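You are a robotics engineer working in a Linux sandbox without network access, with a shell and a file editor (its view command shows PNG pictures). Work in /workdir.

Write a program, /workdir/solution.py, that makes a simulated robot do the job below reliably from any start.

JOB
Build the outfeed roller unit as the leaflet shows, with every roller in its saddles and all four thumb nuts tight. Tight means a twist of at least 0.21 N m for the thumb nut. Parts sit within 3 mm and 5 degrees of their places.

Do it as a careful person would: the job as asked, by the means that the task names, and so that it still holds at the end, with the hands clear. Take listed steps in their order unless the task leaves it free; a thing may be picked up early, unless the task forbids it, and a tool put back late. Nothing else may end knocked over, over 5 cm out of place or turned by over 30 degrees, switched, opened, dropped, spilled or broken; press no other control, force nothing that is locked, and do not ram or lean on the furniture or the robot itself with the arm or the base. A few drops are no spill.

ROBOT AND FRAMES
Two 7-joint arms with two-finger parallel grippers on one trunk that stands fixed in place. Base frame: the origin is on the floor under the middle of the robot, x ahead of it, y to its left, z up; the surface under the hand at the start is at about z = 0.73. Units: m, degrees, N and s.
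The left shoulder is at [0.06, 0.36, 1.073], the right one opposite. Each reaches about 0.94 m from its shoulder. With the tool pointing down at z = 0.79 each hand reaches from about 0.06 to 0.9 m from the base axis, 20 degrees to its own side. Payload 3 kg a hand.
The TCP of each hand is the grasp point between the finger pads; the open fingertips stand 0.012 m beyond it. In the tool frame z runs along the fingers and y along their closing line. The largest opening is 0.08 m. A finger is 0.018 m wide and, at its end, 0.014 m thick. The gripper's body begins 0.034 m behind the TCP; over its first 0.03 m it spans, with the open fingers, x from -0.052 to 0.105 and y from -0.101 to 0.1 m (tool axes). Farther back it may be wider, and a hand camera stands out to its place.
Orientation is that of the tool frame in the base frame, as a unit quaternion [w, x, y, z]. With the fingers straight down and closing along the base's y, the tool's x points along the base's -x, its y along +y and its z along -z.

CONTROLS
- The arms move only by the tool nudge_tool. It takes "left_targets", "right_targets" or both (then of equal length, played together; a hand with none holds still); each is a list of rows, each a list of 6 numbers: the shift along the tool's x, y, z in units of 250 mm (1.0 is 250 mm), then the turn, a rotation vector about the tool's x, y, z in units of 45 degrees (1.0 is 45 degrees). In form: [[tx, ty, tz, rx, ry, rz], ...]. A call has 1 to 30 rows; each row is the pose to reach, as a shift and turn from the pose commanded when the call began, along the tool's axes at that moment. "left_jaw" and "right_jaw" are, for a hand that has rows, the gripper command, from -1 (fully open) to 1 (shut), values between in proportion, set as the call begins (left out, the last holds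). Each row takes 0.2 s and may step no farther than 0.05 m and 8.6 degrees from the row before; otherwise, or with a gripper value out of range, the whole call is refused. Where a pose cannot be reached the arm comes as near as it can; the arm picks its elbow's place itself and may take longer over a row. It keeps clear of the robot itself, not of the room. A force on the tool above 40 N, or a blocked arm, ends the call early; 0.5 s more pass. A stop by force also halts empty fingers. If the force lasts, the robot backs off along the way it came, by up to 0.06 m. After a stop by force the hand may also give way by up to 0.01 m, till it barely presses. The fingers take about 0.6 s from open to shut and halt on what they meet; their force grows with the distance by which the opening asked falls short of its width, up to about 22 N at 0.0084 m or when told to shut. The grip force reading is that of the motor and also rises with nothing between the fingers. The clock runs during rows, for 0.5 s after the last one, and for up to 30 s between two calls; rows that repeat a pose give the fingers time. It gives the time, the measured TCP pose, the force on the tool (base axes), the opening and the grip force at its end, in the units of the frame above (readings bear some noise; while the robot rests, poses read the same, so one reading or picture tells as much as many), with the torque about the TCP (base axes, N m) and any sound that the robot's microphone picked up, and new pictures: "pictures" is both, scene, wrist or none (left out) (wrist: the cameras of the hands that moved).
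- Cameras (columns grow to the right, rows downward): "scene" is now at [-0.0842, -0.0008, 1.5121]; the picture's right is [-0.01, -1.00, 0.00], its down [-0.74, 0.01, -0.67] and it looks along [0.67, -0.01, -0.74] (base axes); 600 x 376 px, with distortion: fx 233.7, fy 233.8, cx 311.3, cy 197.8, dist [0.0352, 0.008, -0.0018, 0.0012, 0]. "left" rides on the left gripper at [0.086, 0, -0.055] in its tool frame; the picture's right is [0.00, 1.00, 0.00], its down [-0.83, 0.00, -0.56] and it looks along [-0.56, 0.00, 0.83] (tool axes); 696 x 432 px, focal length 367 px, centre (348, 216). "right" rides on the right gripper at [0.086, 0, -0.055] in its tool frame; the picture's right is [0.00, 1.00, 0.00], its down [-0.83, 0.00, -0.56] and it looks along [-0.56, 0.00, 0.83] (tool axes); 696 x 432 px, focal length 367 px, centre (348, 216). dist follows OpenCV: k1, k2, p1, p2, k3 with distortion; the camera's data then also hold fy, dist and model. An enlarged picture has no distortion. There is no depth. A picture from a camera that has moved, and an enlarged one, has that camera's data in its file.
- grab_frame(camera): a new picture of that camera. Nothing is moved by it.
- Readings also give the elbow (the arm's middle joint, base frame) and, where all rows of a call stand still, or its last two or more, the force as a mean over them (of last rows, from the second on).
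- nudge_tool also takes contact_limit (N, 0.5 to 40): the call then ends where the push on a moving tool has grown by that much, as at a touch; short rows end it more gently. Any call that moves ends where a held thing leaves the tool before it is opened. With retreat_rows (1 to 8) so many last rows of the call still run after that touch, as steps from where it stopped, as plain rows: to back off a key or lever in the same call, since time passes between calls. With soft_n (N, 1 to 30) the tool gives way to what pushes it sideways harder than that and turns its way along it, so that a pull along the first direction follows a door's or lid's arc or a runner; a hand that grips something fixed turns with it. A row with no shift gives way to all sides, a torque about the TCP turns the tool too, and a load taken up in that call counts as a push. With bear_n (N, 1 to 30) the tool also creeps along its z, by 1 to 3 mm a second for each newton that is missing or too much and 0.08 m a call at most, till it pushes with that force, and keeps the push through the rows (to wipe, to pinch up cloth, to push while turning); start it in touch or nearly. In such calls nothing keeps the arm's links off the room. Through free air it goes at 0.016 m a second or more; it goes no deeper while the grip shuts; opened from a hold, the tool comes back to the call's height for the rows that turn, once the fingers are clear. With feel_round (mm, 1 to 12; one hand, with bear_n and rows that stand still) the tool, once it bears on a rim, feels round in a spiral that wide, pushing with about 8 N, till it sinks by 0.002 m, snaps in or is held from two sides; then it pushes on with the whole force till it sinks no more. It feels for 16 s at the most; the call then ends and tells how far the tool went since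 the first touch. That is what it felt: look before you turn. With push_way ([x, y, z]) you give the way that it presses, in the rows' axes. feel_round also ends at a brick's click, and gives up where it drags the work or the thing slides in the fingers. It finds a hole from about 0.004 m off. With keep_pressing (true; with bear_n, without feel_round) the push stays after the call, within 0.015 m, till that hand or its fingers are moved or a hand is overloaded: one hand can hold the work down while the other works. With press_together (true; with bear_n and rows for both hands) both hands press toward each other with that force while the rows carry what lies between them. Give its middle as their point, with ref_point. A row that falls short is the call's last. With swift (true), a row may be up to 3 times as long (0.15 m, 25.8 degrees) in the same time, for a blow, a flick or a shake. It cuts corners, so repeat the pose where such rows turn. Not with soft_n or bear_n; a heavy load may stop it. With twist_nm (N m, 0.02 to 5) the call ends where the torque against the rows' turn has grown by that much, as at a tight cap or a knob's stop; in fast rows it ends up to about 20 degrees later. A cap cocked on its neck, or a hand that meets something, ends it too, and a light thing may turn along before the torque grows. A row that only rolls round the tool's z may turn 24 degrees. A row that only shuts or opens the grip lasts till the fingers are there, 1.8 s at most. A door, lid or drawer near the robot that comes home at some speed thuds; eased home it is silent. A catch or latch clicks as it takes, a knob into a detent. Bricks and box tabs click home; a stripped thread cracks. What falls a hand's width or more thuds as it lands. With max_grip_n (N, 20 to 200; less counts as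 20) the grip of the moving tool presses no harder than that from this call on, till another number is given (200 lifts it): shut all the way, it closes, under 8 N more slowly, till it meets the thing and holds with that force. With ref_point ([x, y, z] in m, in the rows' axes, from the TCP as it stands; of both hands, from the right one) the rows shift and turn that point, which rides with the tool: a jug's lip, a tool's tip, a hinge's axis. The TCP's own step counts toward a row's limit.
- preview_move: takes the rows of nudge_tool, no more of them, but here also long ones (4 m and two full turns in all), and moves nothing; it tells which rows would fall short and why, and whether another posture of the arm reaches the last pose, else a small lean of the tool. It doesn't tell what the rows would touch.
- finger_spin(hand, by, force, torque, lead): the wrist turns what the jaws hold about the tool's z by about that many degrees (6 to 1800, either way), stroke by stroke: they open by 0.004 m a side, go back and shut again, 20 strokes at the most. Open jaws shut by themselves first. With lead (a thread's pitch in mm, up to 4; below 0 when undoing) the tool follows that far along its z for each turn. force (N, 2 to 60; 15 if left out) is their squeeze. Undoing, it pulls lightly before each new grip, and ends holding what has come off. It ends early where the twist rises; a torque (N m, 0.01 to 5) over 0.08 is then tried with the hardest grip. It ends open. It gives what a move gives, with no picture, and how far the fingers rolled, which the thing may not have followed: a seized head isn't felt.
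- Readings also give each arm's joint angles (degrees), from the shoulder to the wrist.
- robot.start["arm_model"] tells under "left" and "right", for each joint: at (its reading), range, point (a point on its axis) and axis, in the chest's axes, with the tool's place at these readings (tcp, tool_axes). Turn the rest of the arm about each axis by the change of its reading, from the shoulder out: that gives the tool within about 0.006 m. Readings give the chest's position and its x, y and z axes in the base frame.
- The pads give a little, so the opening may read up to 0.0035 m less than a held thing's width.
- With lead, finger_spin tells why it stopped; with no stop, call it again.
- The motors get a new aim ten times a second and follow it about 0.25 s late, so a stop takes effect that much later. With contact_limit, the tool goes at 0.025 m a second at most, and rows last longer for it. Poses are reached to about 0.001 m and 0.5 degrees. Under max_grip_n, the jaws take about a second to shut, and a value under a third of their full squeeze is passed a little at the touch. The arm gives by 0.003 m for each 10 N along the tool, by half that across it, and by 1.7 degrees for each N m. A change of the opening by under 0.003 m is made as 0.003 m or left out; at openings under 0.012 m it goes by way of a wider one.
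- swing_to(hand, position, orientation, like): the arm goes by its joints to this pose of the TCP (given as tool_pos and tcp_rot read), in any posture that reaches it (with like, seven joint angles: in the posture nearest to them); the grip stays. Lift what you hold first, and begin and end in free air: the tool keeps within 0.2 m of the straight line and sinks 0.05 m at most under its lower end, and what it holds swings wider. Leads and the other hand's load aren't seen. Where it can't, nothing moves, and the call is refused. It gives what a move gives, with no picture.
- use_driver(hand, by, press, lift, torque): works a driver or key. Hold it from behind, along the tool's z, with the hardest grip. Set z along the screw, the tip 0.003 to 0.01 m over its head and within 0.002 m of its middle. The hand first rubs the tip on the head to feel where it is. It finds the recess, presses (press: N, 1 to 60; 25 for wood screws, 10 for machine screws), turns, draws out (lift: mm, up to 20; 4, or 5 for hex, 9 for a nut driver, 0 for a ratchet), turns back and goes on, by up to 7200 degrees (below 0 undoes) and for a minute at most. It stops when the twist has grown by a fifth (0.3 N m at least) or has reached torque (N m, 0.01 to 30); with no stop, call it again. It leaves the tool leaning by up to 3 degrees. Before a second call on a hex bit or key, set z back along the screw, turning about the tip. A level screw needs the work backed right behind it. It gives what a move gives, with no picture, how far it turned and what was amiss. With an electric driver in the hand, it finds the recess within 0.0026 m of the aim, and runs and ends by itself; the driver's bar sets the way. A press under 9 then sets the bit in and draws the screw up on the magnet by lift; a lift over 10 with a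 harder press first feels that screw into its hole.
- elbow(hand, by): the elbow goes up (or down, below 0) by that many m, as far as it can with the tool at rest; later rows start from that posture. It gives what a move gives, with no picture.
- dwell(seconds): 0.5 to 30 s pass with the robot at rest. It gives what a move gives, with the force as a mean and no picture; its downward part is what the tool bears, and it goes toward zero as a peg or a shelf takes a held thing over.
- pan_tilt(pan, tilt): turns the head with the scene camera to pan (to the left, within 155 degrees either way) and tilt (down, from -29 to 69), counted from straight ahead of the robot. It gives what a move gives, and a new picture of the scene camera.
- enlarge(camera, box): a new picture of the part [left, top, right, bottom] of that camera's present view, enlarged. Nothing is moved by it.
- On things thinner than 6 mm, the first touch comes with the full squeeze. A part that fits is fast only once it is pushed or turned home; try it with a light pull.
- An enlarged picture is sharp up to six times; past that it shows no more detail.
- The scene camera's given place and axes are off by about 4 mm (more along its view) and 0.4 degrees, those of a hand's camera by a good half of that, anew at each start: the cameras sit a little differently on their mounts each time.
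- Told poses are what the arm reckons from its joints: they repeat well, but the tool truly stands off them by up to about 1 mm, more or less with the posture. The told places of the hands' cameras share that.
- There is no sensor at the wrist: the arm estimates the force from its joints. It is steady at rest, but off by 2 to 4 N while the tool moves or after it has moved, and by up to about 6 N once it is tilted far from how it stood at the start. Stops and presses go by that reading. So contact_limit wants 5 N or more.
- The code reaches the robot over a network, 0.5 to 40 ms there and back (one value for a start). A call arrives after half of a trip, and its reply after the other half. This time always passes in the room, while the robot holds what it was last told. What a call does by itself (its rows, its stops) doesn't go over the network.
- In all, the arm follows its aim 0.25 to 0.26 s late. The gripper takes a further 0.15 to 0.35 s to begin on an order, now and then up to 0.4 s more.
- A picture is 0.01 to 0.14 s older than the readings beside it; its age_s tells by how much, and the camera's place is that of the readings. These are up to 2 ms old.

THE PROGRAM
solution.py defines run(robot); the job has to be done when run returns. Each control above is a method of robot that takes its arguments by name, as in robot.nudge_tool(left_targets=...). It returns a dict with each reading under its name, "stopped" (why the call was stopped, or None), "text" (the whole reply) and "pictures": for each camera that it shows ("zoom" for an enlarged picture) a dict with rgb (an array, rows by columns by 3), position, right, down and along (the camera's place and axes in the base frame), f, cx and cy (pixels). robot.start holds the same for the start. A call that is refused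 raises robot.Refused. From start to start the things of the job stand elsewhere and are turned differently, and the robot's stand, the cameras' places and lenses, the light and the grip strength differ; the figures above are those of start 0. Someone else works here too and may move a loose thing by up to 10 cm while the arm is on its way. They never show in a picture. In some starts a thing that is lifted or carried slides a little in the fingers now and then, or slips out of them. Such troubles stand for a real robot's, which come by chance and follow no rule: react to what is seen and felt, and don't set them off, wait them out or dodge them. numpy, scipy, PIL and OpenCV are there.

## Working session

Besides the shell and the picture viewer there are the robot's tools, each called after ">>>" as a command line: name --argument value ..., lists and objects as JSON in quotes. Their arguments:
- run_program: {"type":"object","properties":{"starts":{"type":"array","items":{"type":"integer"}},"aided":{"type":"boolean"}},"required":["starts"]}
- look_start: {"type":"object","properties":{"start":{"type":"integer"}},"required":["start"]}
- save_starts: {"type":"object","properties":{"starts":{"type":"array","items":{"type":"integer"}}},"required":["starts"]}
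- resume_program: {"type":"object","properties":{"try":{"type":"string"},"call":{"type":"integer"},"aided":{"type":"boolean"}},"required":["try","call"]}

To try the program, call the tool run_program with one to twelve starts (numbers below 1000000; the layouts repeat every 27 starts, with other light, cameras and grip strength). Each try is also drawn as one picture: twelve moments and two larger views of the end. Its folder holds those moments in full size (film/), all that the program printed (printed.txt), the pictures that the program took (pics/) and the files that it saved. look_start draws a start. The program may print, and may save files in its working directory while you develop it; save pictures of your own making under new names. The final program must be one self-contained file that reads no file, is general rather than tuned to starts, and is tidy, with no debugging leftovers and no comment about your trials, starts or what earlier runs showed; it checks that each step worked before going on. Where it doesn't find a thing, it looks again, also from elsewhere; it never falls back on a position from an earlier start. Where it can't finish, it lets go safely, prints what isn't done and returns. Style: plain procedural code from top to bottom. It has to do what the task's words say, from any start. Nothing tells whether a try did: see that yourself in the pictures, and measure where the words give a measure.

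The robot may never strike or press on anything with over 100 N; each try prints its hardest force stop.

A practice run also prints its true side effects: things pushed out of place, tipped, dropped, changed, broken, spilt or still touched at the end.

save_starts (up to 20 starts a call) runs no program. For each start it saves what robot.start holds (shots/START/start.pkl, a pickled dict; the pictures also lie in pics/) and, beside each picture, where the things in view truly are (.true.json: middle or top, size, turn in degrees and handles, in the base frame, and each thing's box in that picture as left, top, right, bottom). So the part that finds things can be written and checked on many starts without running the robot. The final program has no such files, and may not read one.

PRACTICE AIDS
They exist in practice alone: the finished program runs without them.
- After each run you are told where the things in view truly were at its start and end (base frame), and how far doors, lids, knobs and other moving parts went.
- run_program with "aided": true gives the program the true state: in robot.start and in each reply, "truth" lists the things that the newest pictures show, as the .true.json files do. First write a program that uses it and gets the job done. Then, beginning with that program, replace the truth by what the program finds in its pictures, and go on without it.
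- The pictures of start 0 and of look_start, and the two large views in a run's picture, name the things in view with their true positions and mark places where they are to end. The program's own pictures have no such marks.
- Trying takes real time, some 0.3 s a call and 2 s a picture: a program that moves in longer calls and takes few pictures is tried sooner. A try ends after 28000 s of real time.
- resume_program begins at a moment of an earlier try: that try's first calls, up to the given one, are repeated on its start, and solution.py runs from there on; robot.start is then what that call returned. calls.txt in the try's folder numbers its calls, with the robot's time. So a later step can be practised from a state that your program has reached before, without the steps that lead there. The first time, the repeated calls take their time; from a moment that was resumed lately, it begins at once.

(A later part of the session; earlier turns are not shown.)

```bash
cd /workdir && cat src/i_finding.py src/c_parts.py; cat dev/h_keeper.py dev/hk.sh dev/mk.py dev/trace.py
```

```text
# ---------------------------------------------------------------- keeping track of the things

CONVINCING = 0.45
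LOW, HIGH = 0.035, 0.08


def things_of(job, model):
    return [thing for thing in job.things if thing.model is model]


def loose_parts(job, model):
    return [part for part in things_of(job, model) if part.seat is None]


def free_seats(job, model):
    return sorted(set(range(model.count)) - {part.seat for part in things_of(job, model)})


def others_than(job, thing):
    return [other for other in job.things if other is not thing]


def forget(job, part):
    job.things, job.last_seen = others_than(job, part), part.pose[:3, 3]


def is_possible(job, part):
    """Tells whether a part can be where it seems: at a free seat, or neither in the air nor inside anything else."""
    seats = job.base.pose @ part.model.seats[free_seats(job, part.model)]
    if part.seat is not None or np.any(distance(seats, part.pose) < 0.01):
        return True
    points = apply(part.pose, np.r_[part.model.points, 0.5 * part.model.points])
    if not part.model.outline and height_over(cv2.dilate(relief(job, part).fine, np.ones((9, 9))), points) > 6 * MM:
        return False
    return not is_sunk(part, job.things, 5.5 * MM) and all(
        inside(other.model, apply(inverse(other.pose), points), -3.2 * MM).mean() < 0.1
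        and distance(other.pose, part.pose) > 0.01 for other in others_than(job, part))


def misfit(model, pose, goal):
    """How far a part's pose is from a goal: across and upwards in mm, and in degrees, its symmetries aside."""
    relative = inverse(goal) @ pose
    if model is ROLLER or model is NUT:
        angle = arc(abs(relative[0, 0]) if model is ROLLER else relative[2, 2])
    else:
        angle = angle_of(relative[:3, :3] @ model.symmetries).min()
    shift = (pose - goal)[:3, 3] / MM
    return np.hypot(*shift[:2]), shift[2], angle


def settle(job, part):
    """Notes in which seat a part sits, if in any. A nut counts from the tip of its stud on."""
    part.seat = None
    for seat in free_seats(job, part.model):
        off = np.abs(misfit(part.model, part.pose, job.base.pose @ part.model.seats[seat]))
        if np.all(off < ((6, 10, 8) if part.model is NUT else (3, 3, 6))):
            part.seat = seat
    if part.seat is not None and part.model is not NUT:
        part.pose = job.base.pose @ part.model.seats[part.seat]


def bodies_of(things):
    """The corners of the things' solids, with a margin."""
    return [apply(thing.pose, solid.corners + 2 * MM * np.sign(solid.corners - solid.corners.mean(0)))
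            for thing in things for solid in thing.model.solids]


def spot(job, views, model, top):
    """Adds the missing parts of a kind that the views show, up to that height over the table.
    Each round takes the clearest finds, which then no longer draw seeds from the others."""
    for least in (0.56, CONVINCING):
        if len(views) < 2 or len(things_of(job, model)) == model.count:
            return
        known = bodies_of(thing for thing in job.things if thing.seat is None and thing.model not in (BASE, MAT))
        rest, finds = [masked_view(view, known) for view in views], []
        for seed in outline_seeds(rest, model, top) if model.outline else tint_seeds(rest, model, relief(job), top):
            find = identify(views, model, seed, job.things)
            if find and find.support > least and is_borne_out(views, find, job.things):
                finds.append(find)
                add_part(job, find, 0.62)
            if len(things_of(job, model)) == model.count:
                return
        for find in sorted(finds, key=lambda find: -find.support):
            add_part(job, find, least)


def add_part(job, find, least):
    if find.support > least and len(things_of(job, find.model)) < find.model.count and find not in job.things:
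        settle(job, find)
        if is_possible(job, find):
            job.things.append(find)


def find_again(job, views, part):
    """Measures a part anew where it should be, as lying flat unless it clearly doesn't. If it isn't there, it is
    forgotten and sought elsewhere in the views."""
    others = others_than(job, part)
    found = best_fit(views, part.model, [part.pose], others, trust=(5, 5, 5, 10, 10, 10))
    if found.support < 0.6 or not part.model.outline:
        found = likeliest([found, identify(views, part.model, levelled(part.pose), others) or found], others)
    flat = best_fit(views, part.model, [squared(found.pose)], others, reaches=(1.5, 1, 0.7), trust=(5, 5, 5, 0.1, 0.1, 10))
    if angle_of(flat.pose[:3, :3].T @ found.pose[:3, :3]) < 9 and flat.support > found.support - 0.1:
        found.pose = flat.pose
    if found.support > CONVINCING and any(shows(view, found, others) for view in views):
        part.pose = found.pose
        settle(job, part)
        if is_possible(job, part):
            return True
    forget(job, part)
    spot(job, views, part.model, HIGH)
    return False


def put_base(job, pose):
    """Notes the base's pose. What is built on it goes along, and all else follows a correction of its height."""
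    change, rise = pose @ inverse(job.base.pose), (pose - job.base.pose)[2, 3]
    for thing in others_than(job, job.base):
        thing.pose = raised(thing.pose, rise) if thing.seat is None else change @ thing.pose
    job.base.pose, job.floor = pose, job.floor + rise


def measure_unit(job, views):
    """Measures the base with all that is built on it. Tells whether it is there."""
    built = [part for part in job.things if part.seat is not None and part.model is not NUT]
    whole = compound([(BASE, np.eye(4))] + [(part.model, part.model.seats[part.seat]) for part in built])
    screens = [part for part in job.things if part.model in PARTS and part not in built]
    found = best_fit(views, whole, [levelled(job.base.pose)], screens, reaches=(4, 3, 2, 1.2, 0.8, 0.7),
                     trust=(3, 3, 1, 0.1, 0.1, 0.6))
    if found.support > 0.35:
        put_base(job, found.pose)
    return found.support > 0.35


def area(middle, half_x, half_y):
    return np.r_[middle[:2], TABLE + 0.015] + grid(np.linspace(-half_x, half_x, 9), np.linspace(-half_y, half_y, 19), (0,))


def find_obstacle(job, views, model, starts, reaches, trust):
    """Seeks a thing that only stands in the way, from rough starts."""
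    job.things = [thing for thing in job.things if thing.model is not model]
    found = best_fit(views, model, starts, job.things, 2.5 * MM, reaches=reaches, trust=trust)
    if found.support > 0.35:
        job.things.append(found)


def overview(job):
    """Finds the middle of the work and the leaflet, roughly, with the head's camera."""
    high, wide = note(job, job.robot.pan_tilt(pan=0, tilt=40))["pictures"]["scene"]["rgb"].shape[:2]
    box = [wide * 2 // 9, high * 2 // 9, wide * 7 // 9, high * 7 // 9]
    view = make_view(job.robot.enlarge(camera="scene", box=box)["pictures"]["zoom"])
    middle = outline_seeds([view], BASE, LOW)[0][:3, 3]
    places = grid(np.arange(0.25, 0.4, 0.03), np.arange(-0.16, 0.17, 0.04), (0,)) + np.r_[middle[:2], TABLE + 0.129]
    starts = combined(frame(places), frame(rotation=turns(Z, (-97, -90, -83)) @ turn(X, 60)))
    find_obstacle(job, [view], LEAFLET, starts, (25, 15, 8, 4), (30, 30, 1, 0.5, 0.5, 8))
    return middle


def survey(job, middle, half_x=0.23, half_y=0.47):
    """Looks over the table from high up and finds all loose things afresh. Tells whether the base was found."""
    views = look_over(job, area(middle, half_x, half_y), 0.33, 3)
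    finds = [identify(views, BASE, seed, ()) for seed in outline_seeds(views, BASE, LOW)[:6]]
    base = max((find for find in finds if find), key=lambda find: find.support, default=None)
    if base is None or base.support < CONVINCING:
        return False
    job.base = job.base or base
    job.base.seen = True
    poses = levelled(base.pose) @ frame(rotation=HALF_TURNS)
    put_base(job, poses[np.argmax(poses[:, :3, 0] @ job.base.pose[:3, 0])])
    job.things = [job.base] + [thing for thing in job.things if thing.seat is not None or thing.model is LEAFLET]
    for leaflet in things_of(job, LEAFLET):
        leaflet.pose = fit(views, LEAFLET, leaflet.pose, (8, 5, 3), (8, 8, 1, 0.5, 0.5, 2))
    starts = job.base.pose @ frame(grid((-0.04, 0, 0.04), (-0.04, 0, 0.04), (-0.018,)))
    find_obstacle(job, views, MAT, starts, (25, 15, 8, 4, 2.5), (40, 40, 0.5, 0.1, 0.1, 5))
    job.floor = min([job.base.pose[2, 3] - 0.018] + [mat.pose[2, 3] - 0.009 for mat in things_of(job, MAT)])
    for model in (KEEPER, RAIL, ROLLER):
        spot(job, views, model, LOW)
    for mat in things_of(job, MAT):
        for model, aside in ((RACK, 0.28), (STICKS, 0.34)):
            starts = mat.pose @ frame(grid((-aside, aside), (-0.02, 0, 0.02), (model.size[2] / 2,)), turn(Z, 90 * (model is STICKS)))
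            find_obstacle(job, views, model, starts, (8, 5, 3), (15, 15, 0.5, 0.1, 0.1, 2))
    for model in (NUT, SADDLE):
        spot(job, views, model, LOW)
    return True


def search_near(job, model):
    """Seeks a part of this kind around the place where one was lost."""
    if len(things_of(job, model)) < model.count:
        spot(job, look_over(job, area(job.last_seen, 0.12, 0.12), 0.2, 3), model, HIGH)
    job.last_seen = None


def search(job, model):
    """Seeks the parts of this kind afresh, all over the table and then further out."""
    job.things = [thing for thing in job.things if thing not in loose_parts(job, model)]
    for half_x, half_y in ((0.23, 0.47), (0.33, 0.6)):
        if not loose_parts(job, model) and free_seats(job, model):
            spot(job, look_over(job, area(job.base.pose[:3, 3], half_x, half_y), 0.33, 3), model, HIGH)


# ---------------------------------------------------------------- the things (mm; x along each, z up as built)
# outline, tint, rests and doubt serve the search: the rough shape from above, the weights of the logarithms of red,
# green and blue that pick a thing out, the ways it may lie, and how far off a first guess may be. seats are the
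# places in the base's frame, and entry is how far over its seat a part begins to fit. holds tell where the fingers
# may take a part: the middle, the way across, the width, and how far beyond the TCP that middle may lie.

def turns(axis, angles):
    return turn(axis, np.array(angles, float))


def combined(*sets):
    """Every product of one matrix from each set."""
    result = sets[0]
    for more in sets[1:]:
        result = (result[:, None] @ more[None]).reshape((-1,) + more.shape[1:])
    return result


def bars(name, apart, length, height):
    """Two wooden bars side by side, on which parts lie ready."""
    tops = [edge for x in (-apart / 2, apart / 2) for edge in rectangle(x, height / 2, 12, length)]
    solids = [block((x - 6, x + 6), (-length / 2, length / 2), (-height / 2, height / 2)) for x in (-apart / 2, apart / 2)]
    return shape(name, solids, tops, 4)


STUDS = grid((-128, 128), (-74, 74))
POCKETS = (-93, -31, 31, 93)
HALF_TURNS = turns(Z, (0, 180))
TILTS = np.r_[[np.eye(3)], turns(X, (-28, 28)), turns(Y, (-28, 28))]

BASE = shape(
    "base", [block((-148, 148), (-90, 90), (-18, 0))] + [rod((x, y, 0), (x, y, 49), 7.7) for x, y in STUDS],
    prism([(148, -17.2), (148, -0.8)], 180) + [edge for x, y in STUDS for edge in ring((x, y, 50.6), Z, 6.1, 8)], 7,
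    count=1, outline=rectangle(0, 0, 296, 180), tint=(0, 0, 0), rests=turns(Z, (0, -1, 1)), doubt=(5, 5, 10))

RAIL = shape(
    "side rail",
    [block((-144, 144), (-13, 13), (-17, 4.3))] + [block((s * 112, s * 144), (-13, 13), (-17, 17)) for s in (-1, 1)],
    prism([(143.7, -16.7), (143.7, 16.7), (112.2, 16.7), (112.2, 4.6)], 25.8)
    + [edge for x in POCKETS for edge in rectangle(x, 4, 25, 17)]
    + [edge for x, z in grid((-128, 128), (-16.7, 16.7)) for edge in ring((x, 0, z), Z, 9, 8)], 4,
    count=2, outline=rectangle(0, 7, 288, 25), tint=(5, -10, 5), doubt=(15, 7.5, 12.5),
    rests=combined(turns(Z, (0, -1, 1)), turns(X, (0, 90, 180, 270))),
    symmetries=HALF_TURNS, seats=frame(grid((0,), (-74, 74), (17,)) * MM), entry=51 * MM,
    holds=[((0, 0, -6), Y, 26, 8), ((0, 0, -6.3), Z, 21.3, 8), ((0, 0, -6.3), -Z, 21.3, 8)])
END_HOLDS = [((128, y, z), way, 32, 12.5) for y in (-8, 0, 8) for z in (10, 14) for way in (X, -X)]

SADDLE = shape(
    "saddle", [block((-12, 12), (-8, 8), (-11, 0))] + [block((s * 5.6, s * 12), (-8, 8), (-11, 11)) for s in (-1, 1)],
    prism([(11.9, -10.7), (11.9, 10.7), (5.6, 10.7), (5.6, -0.2)], 15.85), 2.5,
    count=8, outline=None, tint=(-0.6, 0, 1.6), doubt=(5, 5, 10),
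    rests=combined(turns(Z, range(0, 360, 15)), TILTS, np.r_[turns(X, (0, 90, 180)), turns(Y, (90,))]),
    symmetries=HALF_TURNS, seats=frame(grid(POCKETS, (-74, 74), (23,)) * MM), entry=10 * MM,
    holds=[((0, 0, 0), across, width, 15) for across, width in ((Y, 16), (X, 24), (Z, 22), (-Z, 22))])

ROLLER = shape(
    "roller", [rod((-55, 0, 0), (55, 0, 0), 36.2)] + [rod((s * 60, 0, 0), (s * 81.5, 0, 0), 9.85) for s in (-1, 1)],
    [edge for s in (-1, 1) for edge in ring((s * 56.1, 0, 0), X, 34.3, 20) + ring((s * 81.6, 0, 0), X, 9.5, 8)], 5,
    count=4, outline=rectangle(0, 0, 112, 37) + [((s * 62, y, 0), (s * 82, y, 0)) for s, y in grid((-1, 1), (-5, 5))],
    tint=(0, 0, 0), doubt=(10, 5, 10), rests=combined(turns(Z, (0, -2, 2)), turns(Y, (0, -7, 7))),
    symmetries=combined(HALF_TURNS, turns(X, range(-42, 43, 6))),
    seats=frame(grid(POCKETS, (0,), (28,)) * MM, turn(Z, 90)), entry=11 * MM, holds=[((0, 0, 0), Y, 36, 6)])

KEEPER = shape(
    "keeper strip", [block((-144, 144), (-11, 11), (-4, 4))],
    prism([(143.7, -3.7), (143.7, 3.7)], 21.9) + [edge for x in (-128, 128) for edge in ring((x, 0, 3.7), Z, 9.5, 10)], 4,
    count=2, outline=rectangle(0, 3, 288, 23), tint=(-4, 4, 0), doubt=(10, 5, 10),
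    rests=combined(turns(Z, (0, -1, 1)), turns(Y, (0, -2, 2))),
    symmetries=HALF_TURNS, seats=frame(grid((0,), (-74, 74), (38,)) * MM), entry=17 * MM, holds=[((-62, 0, 0), Y, 22, 10)])

NUT = shape(
    "thumb nut", [rod((0, 0, -1.6), (0, 0, 7), 29.3), rod((0, 0, -7.5), (0, 0, -2), 16)],
    ring((0, 0, 7.5), Z, 28.3, 24) + ring((0, 0, -2.1), Z, 29, 24) + ring((0, 0, -7.5), Z, 16, 14)
    + ring((0, 0, 7.5), Z, 7.8, 10) + ring((0, 0, -7.5), Z, 7.8, 10), 3,
    count=4, outline=None, tint=(0.5, 0.5, -1), doubt=(5, 5, 10),
    rests=np.r_[turns(X, (0, 180)), combined(turns(Z, range(0, 360, 30)), turns(X, (18, 36, 90, 155)))],
    symmetries=turns(Z, range(0, 360, 10)), seats=frame(np.c_[STUDS, [49.5] * 4] * MM), entry=8.5 * MM,
    holds=[((0, 0, 0), Y, 29, 10)])

PARTS = (RAIL, SADDLE, ROLLER, KEEPER, NUT)
STRIPS = (RAIL, KEEPER)

RACK, STICKS = bars("roller rack", 145, 258, 21), bars("sticks", 180, 100, 10)
MAT = shape("mat", [block((-400, 400), (-180, 180), (-30, 0))], rectangle(0, 0, 800, 360), 12)
LEAFLET = shape("leaflet", [block((-215, 215), (-150, 150), (-6, 0))], rectangle(0, 0, 420, 297), 12)

FINGERS = shape("open fingers", [block((-20, 20), (-100, 100), (-120, -110))], [
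    np.add(edge, 40 * Y) * (1, side, 1) for side in (-1, 1) for edge in (
        ((6.5, 1, 11.38), (6.5, 8, 11.38)), ((-8.9, 0.5, -5.58), (-8.9, 7.5, -5.58)),
        ((8.76, 0.5, -5.58), (8.76, 7.5, -5.58)), ((-8.75, 0, -6), (-8.75, 0, 0)), ((-8.75, 0, 5), (-8.75, 0, 8)),
        ((5, 0, 11.9), (2, 0, 11.9)), ((-2, 0, 11.9), (-5, 0, 11.9)), ((8.75, 9.48, -5.5), (8.75, 9.48, 7)),
        ((7, 8.4, -5.58), (-7, 8.4, -5.58)))], 1)

real_fit_all = fit_all
def fit_all(job, model): return model in (SADDLE, ROLLER) or (model is not NUT and real_fit_all(job, model))
real_push, real_insert = push_home, insert
TESTS = {'keeper strip': [(0, 0, .7), (2.3, 0, 0), (0, 2.3, 0), (0, 0, -.7), (-1.5, -1.5, .5), (0, 0, 1.1), (0, 0, -1.1), (0, -2, .3)], 'side rail': [(0, 0, 1), (0, 1.2, -.6), (2.3, 0, 0), (0, -2.3, 0), (0, -1.3, -.6), (-1.5, 1, .4)]}
S.off = None
def push_home(job, hand, seat, depth):
    x, y, a = S.off or (0, 0, 0); S.off = None
    say('TEST', x, y, a)
    grip = (seat @ inverse(job.load.held))[:3, 3] * (1, 1, 0) + seat[:3, 3] * Z
    change = frame(grip + seat[:3, :3] @ (x * MM, y * MM, 0), turn(Z, a)) @ frame(-grip)
    real_push(job, hand, change @ seat, depth)
def insert(job, hand):
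    part = job.load; tests = TESTS[part.model.name]
    for _ in range(4 if part.model is KEEPER else 3):
        if not tests or plan_seat(job, hand) is None: break
        S.off = tests.pop(0)
        if not real_insert(job, hand): return False
        T = min((t for t in S.truth if part.model.name in t['name']), key=lambda t: np.linalg.norm(part.pose[:3, 3] - t['centre']))
        say('RESULT true', T['centre'], T['tilt'])
        move(job, hand, raised(tool_pose(job, hand), part.model.entry + 0.012))
    return real_insert(job, hand)
for s in "$@"; do grep -E "TEST|RESULT|round|sway|ends|felt|pushed|==|STOP|SOUND|Stopped|done|Error|seat" runs/$s/printed.txt | grep -v -E "as much|found" | sed -E 's/ +/ /g; s/\[ /[/g; s/^\[[0-9]+ c[0-9]+ p[0-9]+\]//; s/(round|sway) \[([^]]*)\].*/\1/' | cut -c1-50 | tr '\n' ';' | sed 's/; TEST/\nTEST/g; s/; ==/\n==/g'; echo; echo; done
import sys,glob,pickle,base64
src=''.join(open(f).read() for f in sorted(glob.glob('/workdir/src/*.py')))
if sys.argv[1:]!=['final']:
    tr=open('/workdir/dev/trace.py').read()
    if len(sys.argv)>2:
        st=pickle.load(open(f'/workdir/runs/{sys.argv[1]}/states.pkl','rb')); c=int(sys.argv[2])
        tr=tr.replace('RESUME = None','RESUME = (%d, %r)'%(c,base64.b64encode(st[c]).decode()))
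    import os
    if os.environ.get('STOP'): tr=tr.replace('STOP_AT = None','STOP_AT = %r'%os.environ['STOP'])
    src+=tr
compile(src,'s','exec'); open('/workdir/solution.py','w').write(src)


import pickle, time, traceback
np.set_printoptions(precision=1, suppress=True, linewidth=200)
S = Record(calls=0, pics=3, job=None, truth=[], states={}, t0=time.time())
MODELS = {m.name: m for m in (*PARTS, BASE, MAT, RACK, STICKS, LEAFLET)}
def support(*a): return judged(*a).support
def say(*a): print('[%d c%d p%d]' % (S.job.readings['t'] if S.job else 0, S.calls, S.pics), *a, flush=True)
class Proxy:
    def __init__(s, r): s.r = r; s.start = r.start; s.Refused = r.Refused
    def __getattr__(s, n):
        f = getattr(s.r, n)
        def call(**k):
            try: r = f(**k)
            except s.Refused as e:
                say('   REFUSED', n, str(e)[:60], np.round(k.get('position', 0), 2), np.round(k.get('like', 0)), S.job.readings[k.get('hand', 'left') + '_joint angles']); raise
            S.calls += 1; S.pics += len(r.get('pictures') or {})
            if r.get('pictures') and r.get('truth'): S.truth = r['truth']
            if k.get('feel_round'): say('   felt', mm([v for q, v in r.items() if 'first touch' in q]), (r['stopped'] or '')[28:70])
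            elif r.get('stopped'): say('   STOP', n, r['stopped'][:150])
            if 'sound' in r['text'].lower() or 'thud' in r['text']: say('   SOUND', [l for l in r['text'].splitlines() if 'sound' in l.lower() or 'thud' in l])
            if n == 'finger_spin': say('   spin', r.get('fingers rolled'), r.get('strokes'))
            return r
        return call
def wrap(name, after=None, before=None):
    f = globals()[name]
    def w(*a, **k):
        c = before(*a, **k) if before else None
        r = f(*a, **k)
        if after: after(r, c, *a, **k)
        return r
    globals()[name] = w
def mm(v): return np.round(np.asarray(v) * 1e3, 1)
def rv(R): return np.round(Rotation.from_matrix(R).as_rotvec(degrees=True), 1)
def terr(part):
    T = [t for t in S.truth if part.model.name.split()[-1] in t['name']]
    if not T: return ''
    e = min((part.pose[:3, 3] - t['centre'] for t in T), key=np.linalg.norm)
    return 'terr %s' % mm(e) if np.linalg.norm(e) < .03 else 'terr -'
def pack(job):
    d = {k: v for k, v in vars(job).items() if k not in ('robot', 'things', 'base', 'shots', 'lenses', 'readings', 'load')}
    d['things'] = [{**vars(t), 'model': t.model.name} for t in job.things]
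    d['lenses'] = {h: {**vars(l), 'levels': None, 'open': cv2.imencode('.png', l.open)[1]} for h, l in job.lenses.items()}
    return pickle.dumps(d)
def unpack(robot, blob):
    d = pickle.loads(blob)
    job = Record(**d); job.robot = robot; job.readings = dict(robot.start); job.load = None; job.shots = {h: [] for h in HANDS}
    job.things = [Record(**{**t, 'model': MODELS[t['model']]}) for t in d['things']]; job.base = things_of(job, BASE)[0]
    job.lenses = {h: Record(**{**l, 'open': cv2.imdecode(l['open'], 0)}) for h, l in d['lenses'].items()}
    return job
def b_fit(job, part):
    S.states[S.calls] = pack(job)
    say('==', part.model.name, 'try', part.tries, 'at', mm(part.pose[:3, 3]).astype(int), 'up', part.pose[2, :3].round(1), 'real %.0f' % (time.time() - S.t0))
wrap('fit_part', before=b_fit)
wrap('park', before=lambda job, h: setattr(S, 'job', job))
wrap('plan_grip', lambda p, c, job, part, hands: (p is None or len(hands) == 1) and say(' grip', None if p is None else '%s c%.1f w%.0f+%.0f lean %.0f held %s' % (p.hand, p.cost, p.width * 1e3, (p.opening - p.width) * 1e3, lean_of(p.pose), mm(p.held[:3, 3]))))
wrap('find_again', lambda r, c, job, v, part, *a: say(' found', r, 'seat', part.seat, 'sup %.2f' % support(v, part.model, part.pose, others_than(job, part)), 'moved', mm((part.pose - c)[:3, 3]), terr(part)), lambda job, v, part, *a: part.pose)
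wrap('look_closely', lambda r, c, job, *a: r or say(' take False (look)'))
wrap('plan_seat', lambda r, c, job, h: r is None and say('  noseat', mm(job.load.held[:3, 3]), rv(job.load.held[:3, :3])))
wrap('measure_load', lambda r, c, job, h, v: say('  load', r, 'w%.1f' % (opening(job, h) * 1e3), 'sup %.2f' % support([in_tool_frame(v)], job.load.model, job.load.held, (), .3 * MM), 'd', mm((job.load.held - c)[:3, 3]), rv(job.load.held[:3, :3] @ c[:3, :3].T)), lambda job, h, v: job.load.held)
wrap('measure_unit', lambda r, c, job, v: say('  unit', r, mm((job.base.pose - c)[:3, 3]), np.round(Rotation.from_matrix(job.base.pose[:3, :3] @ c[:3, :3].T).as_rotvec(degrees=True), 2).tolist()), lambda job, v: job.base.pose)
def a_move(r, c, job, h, *g, **k):
    p = tool_pose(job, h); e = mm((p - g[-1])[:3, 3])
    if not r or (k.get('contact_limit') and 0 < e[2] + 1 < 99) or abs(e).max() > 2.5 or angle_of(p[:3, :3].T @ g[-1][:3, :3]) > 1: say('   move', h, r, 'err', e, rv(p[:3, :3] @ g[-1][:3, :3].T), 'goal', mm(g[-1][:3, 3]).astype(int), 'lean %.0f' % lean_of(g[-1]), job.readings[h + '_joint angles'])
wrap('move', a_move)
for n in ('insert', 'take', 'set_down', 'tighten', 'search', 'search_near'): wrap(n, lambda r, c, job, *a, n=n: say(' ' + n, r))
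wrap('survey', lambda r, c, job, *a: say('survey', r, [(m.name[:3], [int(100 * t.support) for t in things_of(job, m)]) for m in MODELS.values()]))
wrap('add_part', lambda r, c, job, f, l: c < len(job.things) and S.states and say(' added', f.model.name, mm(f.pose[:3, 3]).astype(int), '%.2f' % f.support, terr(f)), lambda job, f, l: len(job.things))
S.log = []
def tag(v, c, job, h): v.n = S.pics
wrap('snap', tag)
def pv(v): return {**vars(v), 'levels': None, 'open': cv2.imencode('.png', v.open)[1]}
def pt(ts): return [{**vars(t), 'model': t.model.name} for t in ts]
wrap('measure_unit', before=lambda job, vs: S.log.append(('unit', [pv(v) for v in vs], pt(job.things), S.truth, job.load and job.load.model.name, job.hand)))
wrap('measure_load', before=lambda job, h, v: S.log.append(('load', [pv(v)], pt(job.things), S.truth, pt([job.load])[0], h)))
wrap('find_again', before=lambda job, vs, part, *a: S.log.append(('again', [pv(v) for v in vs], pt(job.things), S.truth, job.things.index(part), job.hand)))
RESUME = None
STOP_AT = None
plain_fit_all = fit_all
def fit_all(job, model): return model.name != STOP_AT and plain_fit_all(job, model)
plain_run = run
def run(robot):
    robot = Proxy(robot)
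    if RESUME:
        import base64
        S.calls = RESUME[0]; S.job = unpack(robot, base64.b64decode(RESUME[1]))
        globals().update(new_job=lambda r: S.job, overview=lambda job: None, calibrate=lambda *a: None)
        real = survey
        def first(job, *a):
            globals()['survey'] = real
            return True
        globals()['survey'] = first
    try: plain_run(robot)
    except Exception: print(traceback.format_exc())
    pickle.dump(S.states, open('states.pkl', 'wb')); pickle.dump(S.log, open('log.pkl', 'wb'))
    say('END real %.0f' % (time.time() - S.t0))
    print(' ' * 3000)
for n in ('go_round', 'sway'): wrap(n, lambda r, c, job, h, *a, n=n: say('  ', n, mm((tool_pose(job, h) - c)[:3, 3]), job.readings[h + '_contact_force']), lambda job, h, *a, **k: tool_pose(job, h))
wrap('caught_ends', lambda r, c, job, h, seat: say('   ends', mm(r[0][:, 2] - seat[2, 3] - job.load.model.entry)))
wrap('push_home', lambda r, c, job, h, seat, d: say('   pushed', np.round(misfit(job.load.model, tool_pose(job, h) @ job.load.held, seat), 1)))
def loud(name):
    f = globals()[name]
    def w(*a, **k):
        try: return f(*a, **k)
        except Exception: print(traceback.format_exc()); raise
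    globals()[name] = w
loud('build')
wrap('spin', lambda r, c, job, h: say('   joints', c, job.readings[h + '_joint angles']), lambda job, h: job.readings[h + '_joint angles'])
```

```bash
cd /workdir && cat dev/seg.sh dev/ed.py; dev/seg.sh 025_start30 870 960 220
```

```text
#!/bin/bash
awk "/c$2 p[0-9]+\] ==/{p=1} /c$3 p[0-9]+\] ==/{p=0} p" /workdir/runs/$1/printed.txt | grep -v -E "STOP.*as much" | sed -E 's/ +/ /g; s/\[ /[/g; s/^\[[0-9]+ /[/; s/(lean [0-9]+) \[.*/\1/' | cut -c1-${4:-140}
def sub(f,old,new):
    f='/workdir/src/'+f.removesuffix('.py')+'.py' if '/' not in f else f
    s=open(f).read(); assert old in s,(f,old[:60]); open(f,'w').write(s.replace(old,new))
def span(f,a,b,new):
    f='/workdir/src/'+f.removesuffix('.py')+'.py' if '/' not in f else f
    s=open(f).read(); i=s.index(a); j=s.index(b,i) if b else len(s); open(f,'w').write(s[:i]+new+s[j:])
```

```bash
cd /workdir && grep -hE "spin|joints|tighten" runs/025_start3[2789]/printed.txt runs/025_start29/printed.txt runs/024_start3[45]/printed.txt | cut -c1-220 | head -120
```

```text
[937 c757 p248]    spin 1070.0 7
[1002 c757 p248]    joints [37.7, 42.0, 1.3, 94.7, -1.4, 43.3, -39.9] [4.6, 52.2, 41.4, 92.7, -42.8, 51.8, -187.8]
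[1013 c767 p250]    spin 1020.0 7
[1076 c767 p250]    joints [36.6, 41.7, 2.4, 95.8, -2.7, 42.3, -94.6] [3.9, 52.1, 41.6, 93.7, -42.3, 50.4, -193.8]
[1087 c776 p252]    spin 445.0 8
[1150 c776 p252]    joints [36.2, 42.2, 2.9, 95.2, -2.6, 42.8, -94.6] [8.1, 49.8, 36.4, 93.6, -36.9, 49.1, -174.2]
[1160 c785 p254]    spin 1020.0 7
[1229 c785 p254]    joints [36.4, 42.2, 2.6, 95.3, -1.7, 42.7, -95.4] [4.0, 51.5, 41.5, 94.1, -42.0, 51.2, -192.9]
[1239 c794 p256]    spin 1020.0 7
[1307 c794 p256]    joints [36.6, 41.9, 2.6, 96.1, -2.5, 42.1, -94.7] [3.8, 51.2, 41.6, 94.9, -42.3, 50.4, -192.1]
[1317 c803 p258]    STOP finger_spin the twist at the wrist rose to the torque asked for
[1317 c803 p258]    spin 183.0 5
[1353 c803 p258]    joints [36.7, 41.5, 2.4, 96.9, -2.4, 41.7, -94.6] [28.8, 41.9, 11.5, 97.0, -12.7, 42.2, -93.4]
[1356 c808 p260]  tighten None
[1388 c832 p266]    spin 1000.0 7
[1452 c832 p266]    joints [23.7, 49.4, -0.4, 81.1, -0.1, 48.3, 14.8] [35.2, 51.6, -15.6, 79.6, 15.6, 50.4, 107.4]
[1465 c842 p268]    spin 1120.0 7
[1530 c842 p268]    joints [23.2, 50.7, 0.2, 79.2, -0.4, 50.1, -96.4] [38.3, 53.2, -19.9, 78.7, 20.2, 51.4, 114.0]
[1543 c851 p270]    STOP finger_spin the twist at the wrist rose to the torque asked for
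[1543 c851 p270]    spin 888.0 7
[1611 c851 p270]    joints [23.1, 51.0, 0.3, 79.2, -0.4, 49.7, -96.2] [33.0, 51.5, -12.8, 79.6, 12.2, 50.1, 69.0]
[1615 c856 p272]  tighten None
[1864 c1027 p312]    spin 1040.0 7
[1928 c1027 p312]    joints [12.2, 44.5, 2.1, 89.9, 0.0, 45.1, -68.9] [-15.1, 52.8, 36.8, 87.5, -36.3, 52.1, -190.2]
[1939 c1037 p314]    spin 1020.0 7
[2003 c1037 p314]    joints [12.2, 45.3, 2.6, 89.2, -2.4, 45.8, -89.2] [-13.8, 52.6, 35.3, 87.8, -37.0, 51.2, -191.4]
[2014 c1046 p316]    STOP finger_spin the twist at the wrist rose to the torque asked for
[2014 c1046 p316]    spin 175.0 4
[2043 c1046 p316]    joints [12.9, 45.3, 1.7, 89.7, -1.6, 45.0, -89.7] [9.0, 45.6, 6.6, 89.4, -7.6, 45.5, -83.7]
[2047 c1051 p318]  tighten None
[2073 c1073 p324]    spin 1120.0 7
[2140 c1073 p324]    joints [43.8, 57.7, 3.2, 65.7, -2.2, 56.9, -101.1] [54.4, 58.3, -13.1, 66.8, 14.2, 55.9, 112.0]
[2154 c1083 p326]    spin 1100.0 7
[2220 c1083 p326]    joints [44.5, 57.5, 2.4, 66.6, -2.4, 55.7, -87.8] [53.8, 58.4, -12.0, 66.7, 12.8, 56.1, 105.7]
[2232 c1092 p328]    STOP finger_spin the twist at the wrist rose to the torque asked for
[2232 c1092 p328]    spin 203.0 5
[2268 c1092 p328]    joints [44.9, 58.1, 1.7, 66.2, -1.7, 55.9, -88.1] [42.6, 57.9, 5.0, 66.9, -4.7, 55.2, -58.7]
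[2271 c1097 p330]  tighten None
[805 c664 p232]    spin 1070.0 7
[871 c664 p232]    joints [14.7, 55.3, -0.2, 70.1, 0.6, 54.5, -56.1] [26.8, 56.8, -17.9, 70.8, 18.8, 54.4, 106.0]
[885 c674 p234]    spin 1110.0 7
[951 c674 p234]    joints [13.0, 55.6, 2.4, 70.1, -2.3, 54.6, -89.3] [27.5, 57.4, -19.0, 70.4, 20.1, 54.8, 110.9]
[964 c683 p236]    STOP finger_spin the twist at the wrist rose to the torque asked for
[964 c683 p236]    spin 59.0 2
[981 c683 p236]    joints [13.3, 55.9, 2.0, 70.0, -1.9, 54.2, -89.3] [11.8, 55.9, 4.0, 70.1, -4.0, 54.1, -89.8]
[985 c688 p238]  tighten None
[1003 c707 p244]    spin 1080.0 7
[1068 c707 p244]    joints [16.9, 32.0, 1.3, 112.9, -1.8, 35.1, -50.6] [38.7, 34.8, -21.1, 111.8, 20.9, 37.7, 114.6]
[1082 c717 p246]    STOP finger_spin the twist at the wrist rose to the torque asked for
[1082 c717 p246]    spin 1093.0 9
[1168 c717 p246]    joints [15.7, 32.4, 2.4, 113.4, -2.5, 34.1, -85.3] [32.6, 33.8, -14.5, 112.6, 13.5, 35.3, 76.0]
[1172 c722 p248]  tighten None
[1197 c742 p254]    spin 1050.0 7
[1261 c742 p254]    joints [36.7, 49.8, 0.9, 80.2, -0.8, 49.3, -32.8] [49.0, 51.7, -15.0, 79.2, 14.4, 50.5, 111.0]
[1275 c752 p256]    spin 1100.0 7
[1342 c752 p256]    joints [35.5, 50.8, 2.7, 78.8, -2.7, 50.5, -81.0] [49.4, 52.6, -15.8, 78.3, 15.7, 51.3, 110.0]
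[1355 c761 p258]    STOP finger_spin the twist at the wrist rose to the torque asked for
[1355 c761 p258]    spin 368.0 9
[1432 c761 p258]    joints [35.7, 51.3, 2.2, 78.6, -2.3, 50.2, -81.4] [24.8, 52.9, 16.8, 78.1, -16.1, 51.5, -93.2]
[1436 c766 p260]  tighten None
[1488 c809 p271]    spin 960.0 6
[1553 c809 p271]    joints [20.3, 61.3, 0.3, 58.8, 0.0, 59.8, -139.7] [5.9, 65.2, 26.6, 57.2, -27.8, 63.0, -189.4]
[1565 c820 p273]    spin 1010.0 7
[1631 c820 p273]    joints [18.8, 62.0, 2.9, 57.8, -2.7, 60.2, -83.7] [5.0, 65.1, 27.8, 58.0, -29.0, 62.6, -183.7]
[1642 c829 p275]    STOP finger_spin the twist at the wrist rose to the torque asked for
[1642 c829 p275]    spin 249.0 4
[1670 c829 p275]    joints [19.5, 62.2, 1.8, 58.0, -1.9, 59.9, -83.7] [15.3, 62.5, 9.1, 58.1, -9.5, 59.9, -96.1]
[1674 c834 p277]  tighten None
[734 c623 p218]    spin 1170.0 7
[800 c623 p218]    joints [28.0, 25.9, 2.8, 123.6, -2.6, 30.3, -127.5] [68.6, 33.2, -36.7, 121.2, 33.5, 36.8, 118.8]
[813 c633 p220]    STOP finger_spin the twist at the wrist rose to the torque asked for
[813 c633 p220]    spin 1031.0 8
[889 c633 p220]    joints [29.9, 26.9, 1.2, 123.2, -1.0, 30.1, -88.2] [40.1, 27.4, -8.6, 123.2, 7.3, 30.1, 20.3]
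[893 c638 p222]  tighten None
[914 c658 p228]    spin 1050.0 7
[980 c658 p228]    joints [25.6, 43.8, -1.1, 91.2, 1.5, 44.5, -26.6] [40.8, 45.9, -19.0, 91.1, 18.9, 45.3, 114.2]
[993 c668 p230]    spin 1120.0 7
[1059 c668 p230]    joints [24.8, 44.2, -0.1, 91.0, 0.0, 44.6, -95.2] [42.5, 47.4, -21.2, 89.7, 20.7, 47.1, 114.1]
[1071 c677 p232]    STOP finger_spin the twist at the wrist rose to the torque asked for
[1071 c677 p232]    spin 400.0 5
[1114 c677 p232]    joints [24.7, 44.8, -0.1, 90.5, 0.0, 44.6, -95.3] [20.8, 44.8, 4.5, 90.8, -4.2, 44.4, -50.4]
[1117 c682 p234]  tighten None
[1218 c758 p254]    spin 1120.0 7
[1283 c758 p254]    joints [45.9, 50.4, 3.2, 79.1, -2.5, 51.0, -101.3] [58.8, 51.1, -13.6, 79.9, 14.1, 50.1, 110.7]
[1297 c768 p256]    spin 1110.0 7
[1363 c768 p256]    joints [46.9, 50.7, 2.1, 79.1, -2.4, 50.5, -85.7] [59.1, 52.1, -14.3, 79.0, 15.0, 51.0, 116.1]
[1376 c777 p258]    STOP finger_spin the twist at the wrist rose to the torque asked for
[1376 c777 p258]    spin 239.0 5
[1412 c777 p258]    joints [46.9, 50.9, 2.1, 79.3, -2.3, 49.9, -85.4] [40.2, 51.6, 10.9, 79.2, -11.4, 50.5, -76.1]
[1416 c782 p260]  tighten None
[1502 c853 p278]    spin 1030.0 7
[1567 c853 p278]    joints [14.0, 37.8, 1.3, 102.3, -1.1, 40.3, -83.8] [-18.2, 46.1, 37.6, 100.8, -38.7, 46.5, -191.6]
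[1578 c863 p280]    spin 1030.0 7
[1645 c863 p280]    joints [13.6, 38.0, 1.8, 102.8, -1.5, 39.2, -88.8] [-19.9, 47.3, 39.3, 100.8, -39.5, 46.2, -197.0]
[1655 c872 p282]    STOP finger_spin the twist at the wrist rose to the torque asked for
[1655 c872 p282]    spin 335.0 5
[1696 c872 p282]    joints [13.4, 38.3, 1.9, 102.9, -1.7, 38.9, -88.6] [10.1, 38.5, 5.7, 102.5, -6.3, 39.5, -60.3]
[1700 c877 p284]  tighten None
[853 c651 p229]    spin 1070.0 7
[918 c651 p229]    joints [24.3, 22.2, 0.5, 130.1, -0.1, 27.6, -55.6] [-24.1, 33.8, 46.5, 127.2, -44.2, 36.6, -196.1]
[929 c661 p231]    spin 1030.0 7
[996 c661 p231]    joints [24.6, 22.9, 0.1, 130.3, -0.7, 26.8, -94.8] [-22.9, 33.6, 44.9, 127.7, -44.1, 34.6, -195.6]
[1006 c670 p233]    STOP finger_spin the twist at the wrist rose to the torque asked for
[1006 c670 p233]    spin 198.0 4
[1033 c670 p233]    joints [22.9, 23.3, 1.6, 130.5, -0.6, 26.1, -94.9] [23.4, 23.4, 1.3, 130.3, -1.1, 26.3, -52.9]
[1037 c675 p235]  tighten None
[1063 c697 p241]    spin 1100.0 7
[1129 c697 p241]    joints [23.2, 22.9, 3.0, 129.3, -1.1, 27.7, -62.9] [56.5, 26.8, -28.2, 128.3, 26.3, 30.3, 118.8]
[1143 c707 p243]    spin 1130.0 7
[1211 c707 p243]    joints [26.0, 23.3, 0.4, 129.3, 0.1, 27.1, -93.7] [58.6, 27.8, -30.0, 128.1, 27.7, 30.0, 118.5]
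[1224 c716 p245]    STOP finger_spin the twist at the wrist rose to the torque asked for
[1224 c716 p245]    spin 438.0 6
[1274 c716 p245]    joints [27.9, 24.0, -1.4, 128.9, 1.1, 27.3, -94.3] [17.7, 23.6, 8.0, 129.5, -7.0, 27.6, -68.6]
[1278 c721 p247]  tighten None
[1295 c739 p253]    spin 1090.0 7
[1361 c739 p253]    joints [12.6, 40.2, 8.7, 98.6, -6.6, 41.5, -65.3] [36.9, 41.8, -18.3, 98.5, 20.0, 42.2, 109.4]
[1375 c749 p255]    spin 1110.0 7
[1441 c749 p255]    joints [18.5, 40.4, 2.4, 98.4, -2.4, 41.2, -83.1] [40.7, 43.3, -22.1, 98.1, 21.3, 42.4, 113.6]
[1454 c758 p257]    STOP finger_spin the twist at the wrist rose to the torque asked for
[1454 c758 p257]    spin 253.0 5
```

```bash
cd /workdir && grep -n "c8[89][0-9] \|c9[0-3][0-9] " runs/025_start30/printed.txt | cut -c1-230 | head -70; sed -n 895,915p runs/025_start30/calls.txt | cut -c1-200
```

```text
425:[1346 c882 p311]   unit True [-0.  -0.1 -0.1] [0.0, 0.0, -0.05]
426:[1346 c882 p311]  found True seat 1 sup 0.80 moved [0.9 0.6 0.2] 
427:[1355 c885 p311]    move right True err [ 0.2 -0.3  0.4] [ 0.  0. -0.] goal [ 643 -217  821] lean 0 [12.6, 30.6, 1.1, 115.8, -1.1, 33.6, -90.6]
428:[1355 c886 p311]    spin 1127.0 8
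429:[1433 c886 p311]    joints [12.6, 30.6, 1.1, 115.8, -1.1, 33.6, -90.6] [30.5, 32.3, -16.7, 115.6, 16.2, 34.1, 87.5]
430:[1437 c891 p313]   unit True [-0.2  0.5  0.2] [-0.01, -0.0, -0.12]
431:[1437 c891 p313]  found True seat 1 sup 0.79 moved [-0.2 -1.8 -5.9] 
432:[1446 c894 p313]    move right True err [-0.3  0.1 -0. ] [0.  0.  0.2] goal [ 643 -218  815] lean 0 [11.9, 31.2, 1.7, 116.0, -1.6, 32.8, -90.5]
433:[1446 c895 p313]    STOP finger_spin the twist at the wrist rose to the torque asked for
434:[1446 c895 p313]    spin 47.0 2
435:[1461 c895 p313]    joints [11.9, 31.2, 1.7, 116.0, -1.6, 32.8, -90.5] [21.7, 31.4, -7.8, 116.1, 7.7, 32.8, -40.2]
436:[1464 c900 p315]   unit True [-0.7 -0.5 -0.5] [0.01, 0.0, -0.12]
437:[1464 c900 p315]  found True seat 1 sup 0.71 moved [-0.2  0.1  3. ] 
438:[1470 c903 p315]    move right True err [-0.5 -0.2  0.3] [0.3 0.  0.1] goal [ 641 -218  817] lean 0 [11.9, 30.7, 1.6, 116.5, -0.9, 32.7, -91.0]
439:[1470 c904 p315]    spin 413.0 9
440:[1535 c904 p315]    joints [11.9, 30.7, 1.6, 116.5, -0.9, 32.7, -91.0] [78.7, 75.5, -75.9, 110.6, 80.7, 71.9, 119.8]
441:[1536 c905 p315]    move right False err [  0.   0. -40.] [0. 0. 0.] goal [ 639 -218  859] lean 0 [78.7, 75.5, -75.9, 110.6, 80.7, 71.9, 119.8]
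442:[1537 c906 p315]    move right False err [  0.   0. -40.] [0. 0. 0.] goal [ 639 -218  859] lean 0 [78.7, 75.5, -75.9, 110.6, 80.7, 71.9, 119.8]
443:[1538 c908 p316]    move right False err [  0.3 -52.6 -79.9] [0. 0. 0.] goal [ 639 -165  899] lean 0 [78.7, 75.5, -75.9, 110.6, 80.7, 71.9, 119.8]
444:[1538 c909 p317]   unit True [-0.5 -0.8 -0.2] [-0.01, -0.0, -0.51]
445:[1538 c909 p317]  found True seat 1 sup 0.79 moved [ 0.   0.6 -1.9] 
446:[1539 c910 p317]    move right False err [  0.    0.  -79.5] [0. 0. 0.] goal [ 639 -218  899] lean 0 [78.7, 75.5, -75.9, 110.6, 80.7, 71.9, 119.8]
447:[1540 c911 p317]    move right False err [  0.    0.  -79.5] [0. 0. 0.] goal [ 639 -218  899] lean 0 [78.7, 75.5, -75.9, 110.6, 80.7, 71.9, 119.8]
448:[1541 c912 p317]    move right False err [ 61.   59.3 -98.5] [ -0.   -0.  -31.2] goal [ 578 -277  918] lean 0 [78.7, 75.5, -75.9, 110.6, 80.7, 71.9, 119.8]
449:[1542 c913 p317]    move right False err [  0.    0.  -79.5] [0. 0. 0.] goal [ 639 -218  899] lean 0 [78.7, 75.5, -75.9, 110.6, 80.7, 71.9, 119.8]
450:[1542 c914 p317]    move right False err [ 61.   59.3 -98.5] [ -0.   -0.  -31.2] goal [ 578 -277  918] lean 0 [78.7, 75.5, -75.9, 110.6, 80.7, 71.9, 119.8]
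451:[1543 c915 p317]    move right False err [  0.    0.  -79.5] [0. 0. 0.] goal [ 639 -218  899] lean 0 [78.7, 75.5, -75.9, 110.6, 80.7, 71.9, 119.8]
452:[1544 c916 p317]    move right False err [ 61.   59.3 -98.5] [ -0.   -0.  -31.2] goal [ 578 -277  918] lean 0 [78.7, 75.5, -75.9, 110.6, 80.7, 71.9, 119.8]
453:[1544 c917 p317]    move right False err [  0.    0.  -79.5] [0. 0. 0.] goal [ 639 -218  899] lean 0 [78.7, 75.5, -75.9, 110.6, 80.7, 71.9, 119.8]
454:[1545 c918 p317]    move right False err [ 61.   59.3 -98.5] [ -0.   -0.  -31.2] goal [ 578 -277  918] lean 0 [78.7, 75.5, -75.9, 110.6, 80.7, 71.9, 119.8]
488:[1546 c919 p317]    move right False err [  0.    0.  -79.5] [0. 0. 0.] goal [ 639 -218  899] lean 0 [78.7, 75.5, -75.9, 110.6, 80.7, 71.9, 119.8]
489:[1547 c920 p317]    move right False err [ 61.   59.3 -98.5] [ -0.   -0.  -31.2] goal [ 578 -277  918] lean 0 [78.7, 75.5, -75.9, 110.6, 80.7, 71.9, 119.8]
490:[1547 c921 p317]    move right False err [  0.    0.  -79.5] [0. 0. 0.] goal [ 639 -218  899] lean 0 [78.7, 75.5, -75.9, 110.6, 80.7, 71.9, 119.8]
491:[1548 c922 p317]    move right False err [ 61.   59.3 -98.5] [ -0.   -0.  -31.2] goal [ 578 -277  918] lean 0 [78.7, 75.5, -75.9, 110.6, 80.7, 71.9, 119.8]
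492:[1549 c923 p317]    move right False err [  0.    0.  -79.5] [0. 0. 0.] goal [ 639 -218  899] lean 0 [78.7, 75.5, -75.9, 110.6, 80.7, 71.9, 119.8]
493:[1550 c924 p317]    move right False err [ 61.   59.3 -98.5] [ -0.   -0.  -31.2] goal [ 578 -277  918] lean 0 [78.7, 75.5, -75.9, 110.6, 80.7, 71.9, 119.8]
494:[1550 c925 p317]    move right False err [  0.    0.  -79.5] [0. 0. 0.] goal [ 639 -218  899] lean 0 [78.7, 75.5, -75.9, 110.6, 80.7, 71.9, 119.8]
495:[1551 c926 p317]    move right False err [ 61.   59.3 -98.5] [ -0.   -0.  -31.2] goal [ 578 -277  918] lean 0 [78.7, 75.5, -75.9, 110.6, 80.7, 71.9, 119.8]
498:[1551 c926 p317] END real 1457
895 1461.4 s finger_spin
896 1462.3 s nudge_tool
897 1463.3 s nudge_tool
898 1463.3 s grab_frame
899 1464.7 s nudge_tool
900 1464.7 s grab_frame
901 1467.2 s swing_to
902 1468.3 s nudge_tool
903 1470.0 s nudge_tool
904 1535.9 s finger_spin
905 1536.6 s nudge_tool
906 1537.9 s nudge_tool
907 1537.9 s grab_frame
908 1538.6 s nudge_tool
909 1538.7 s grab_frame
910 1539.9 s nudge_tool
911 1540.7 s nudge_tool
912 1541.4 s nudge_tool
913 1542.1 s nudge_tool
914 1542.8 s nudge_tool
915 1543.5 s nudge_tool
```

```bash
cd /workdir && grep -n "c68[0-9] " runs/025_start37/printed.txt | cut -c1-200; cat > solution.py <<'EOF'
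import numpy as np
from scipy.spatial.transform import Rotation
def run(robot):
    h = 'right' if robot.start['right_tool_pos'][2] < 0.9 else 'left'
    def show(tag, r):
        print(tag, '|', r['stopped'], '|', r[h + '_tool_pos'], r[h + '_joint angles'], r.get('fingers rolled'), r.get('strokes'), r[h + '_grip_width'], r[h + '_moment'])
        print('    ', [l for l in r['text'].splitlines() if not l.startswith(('left_', 'right_', 'chest', 'head', 't:'))])
        return r
    def T(tag, name, **k):
        try:
            r = getattr(robot, name)(**k)
            if name == 'preview_move': print(tag, r['text']); return r
            return show(tag, r)
        except robot.Refused as e: print(tag, 'REFUSED', e)
    for i in range(3):
        r = T('spin', 'finger_spin', hand=h, by=1800, force=15, torque=0.32, lead=1.25)
        if abs(r[h + '_joint angles'][6] + 45) > 164: break
    up = [[0, 0, -0.02, 0, 0, 0]] * 2
    T('preview', 'preview_move', **{h + '_targets': up})
    r = T('rise', 'nudge_tool', **{h + '_targets': up})
    T('open', 'nudge_tool', **{h + '_targets': [[0] * 6], h + '_jaw': -0.1})
    for s in (1, -1):
        T('preview roll', 'preview_move', **{h + '_targets': [[0, 0, 0, 0, 0, s * 0.15]]})
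    T('elbow', 'elbow', hand=h, by=0.1)
    r = T('rise', 'nudge_tool', **{h + '_targets': up})
    for s in (-1, 1):
        T('roll', 'nudge_tool', **{h + '_targets': [[0, 0, 0, 0, 0, s * 0.15]] * 2})
    r = T('rise', 'nudge_tool', **{h + '_targets': up})
EOF
```

```text
384:[964 c682 p236]    move right True err [ 0.3  0.  -0.3] [ 0.2  0.  -0.2] goal [ 790 -169  816] lean 0 [13.3, 55.9, 2.0, 70.0, -1.9, 54.2, -89.3]
385:[964 c683 p236]    STOP finger_spin the twist at the wrist rose to the torque asked for
386:[964 c683 p236]    spin 59.0 2
387:[981 c683 p236]    joints [13.3, 55.9, 2.0, 70.0, -1.9, 54.2, -89.3] [11.8, 55.9, 4.0, 70.1, -4.0, 54.1, -89.8]
388:[985 c688 p238]   unit True [ 0.2 -0.1 -0. ] [-0.0, -0.0, -0.13]
389:[985 c688 p238]  found True seat 0 sup 0.77 moved [-0.3  1.9 -0.8] 
390:[985 c688 p238]  tighten None
391:[985 c688 p238] == thumb nut try 0 at [ 725 -301  747] up [-0.  0.  1.] real 914
```

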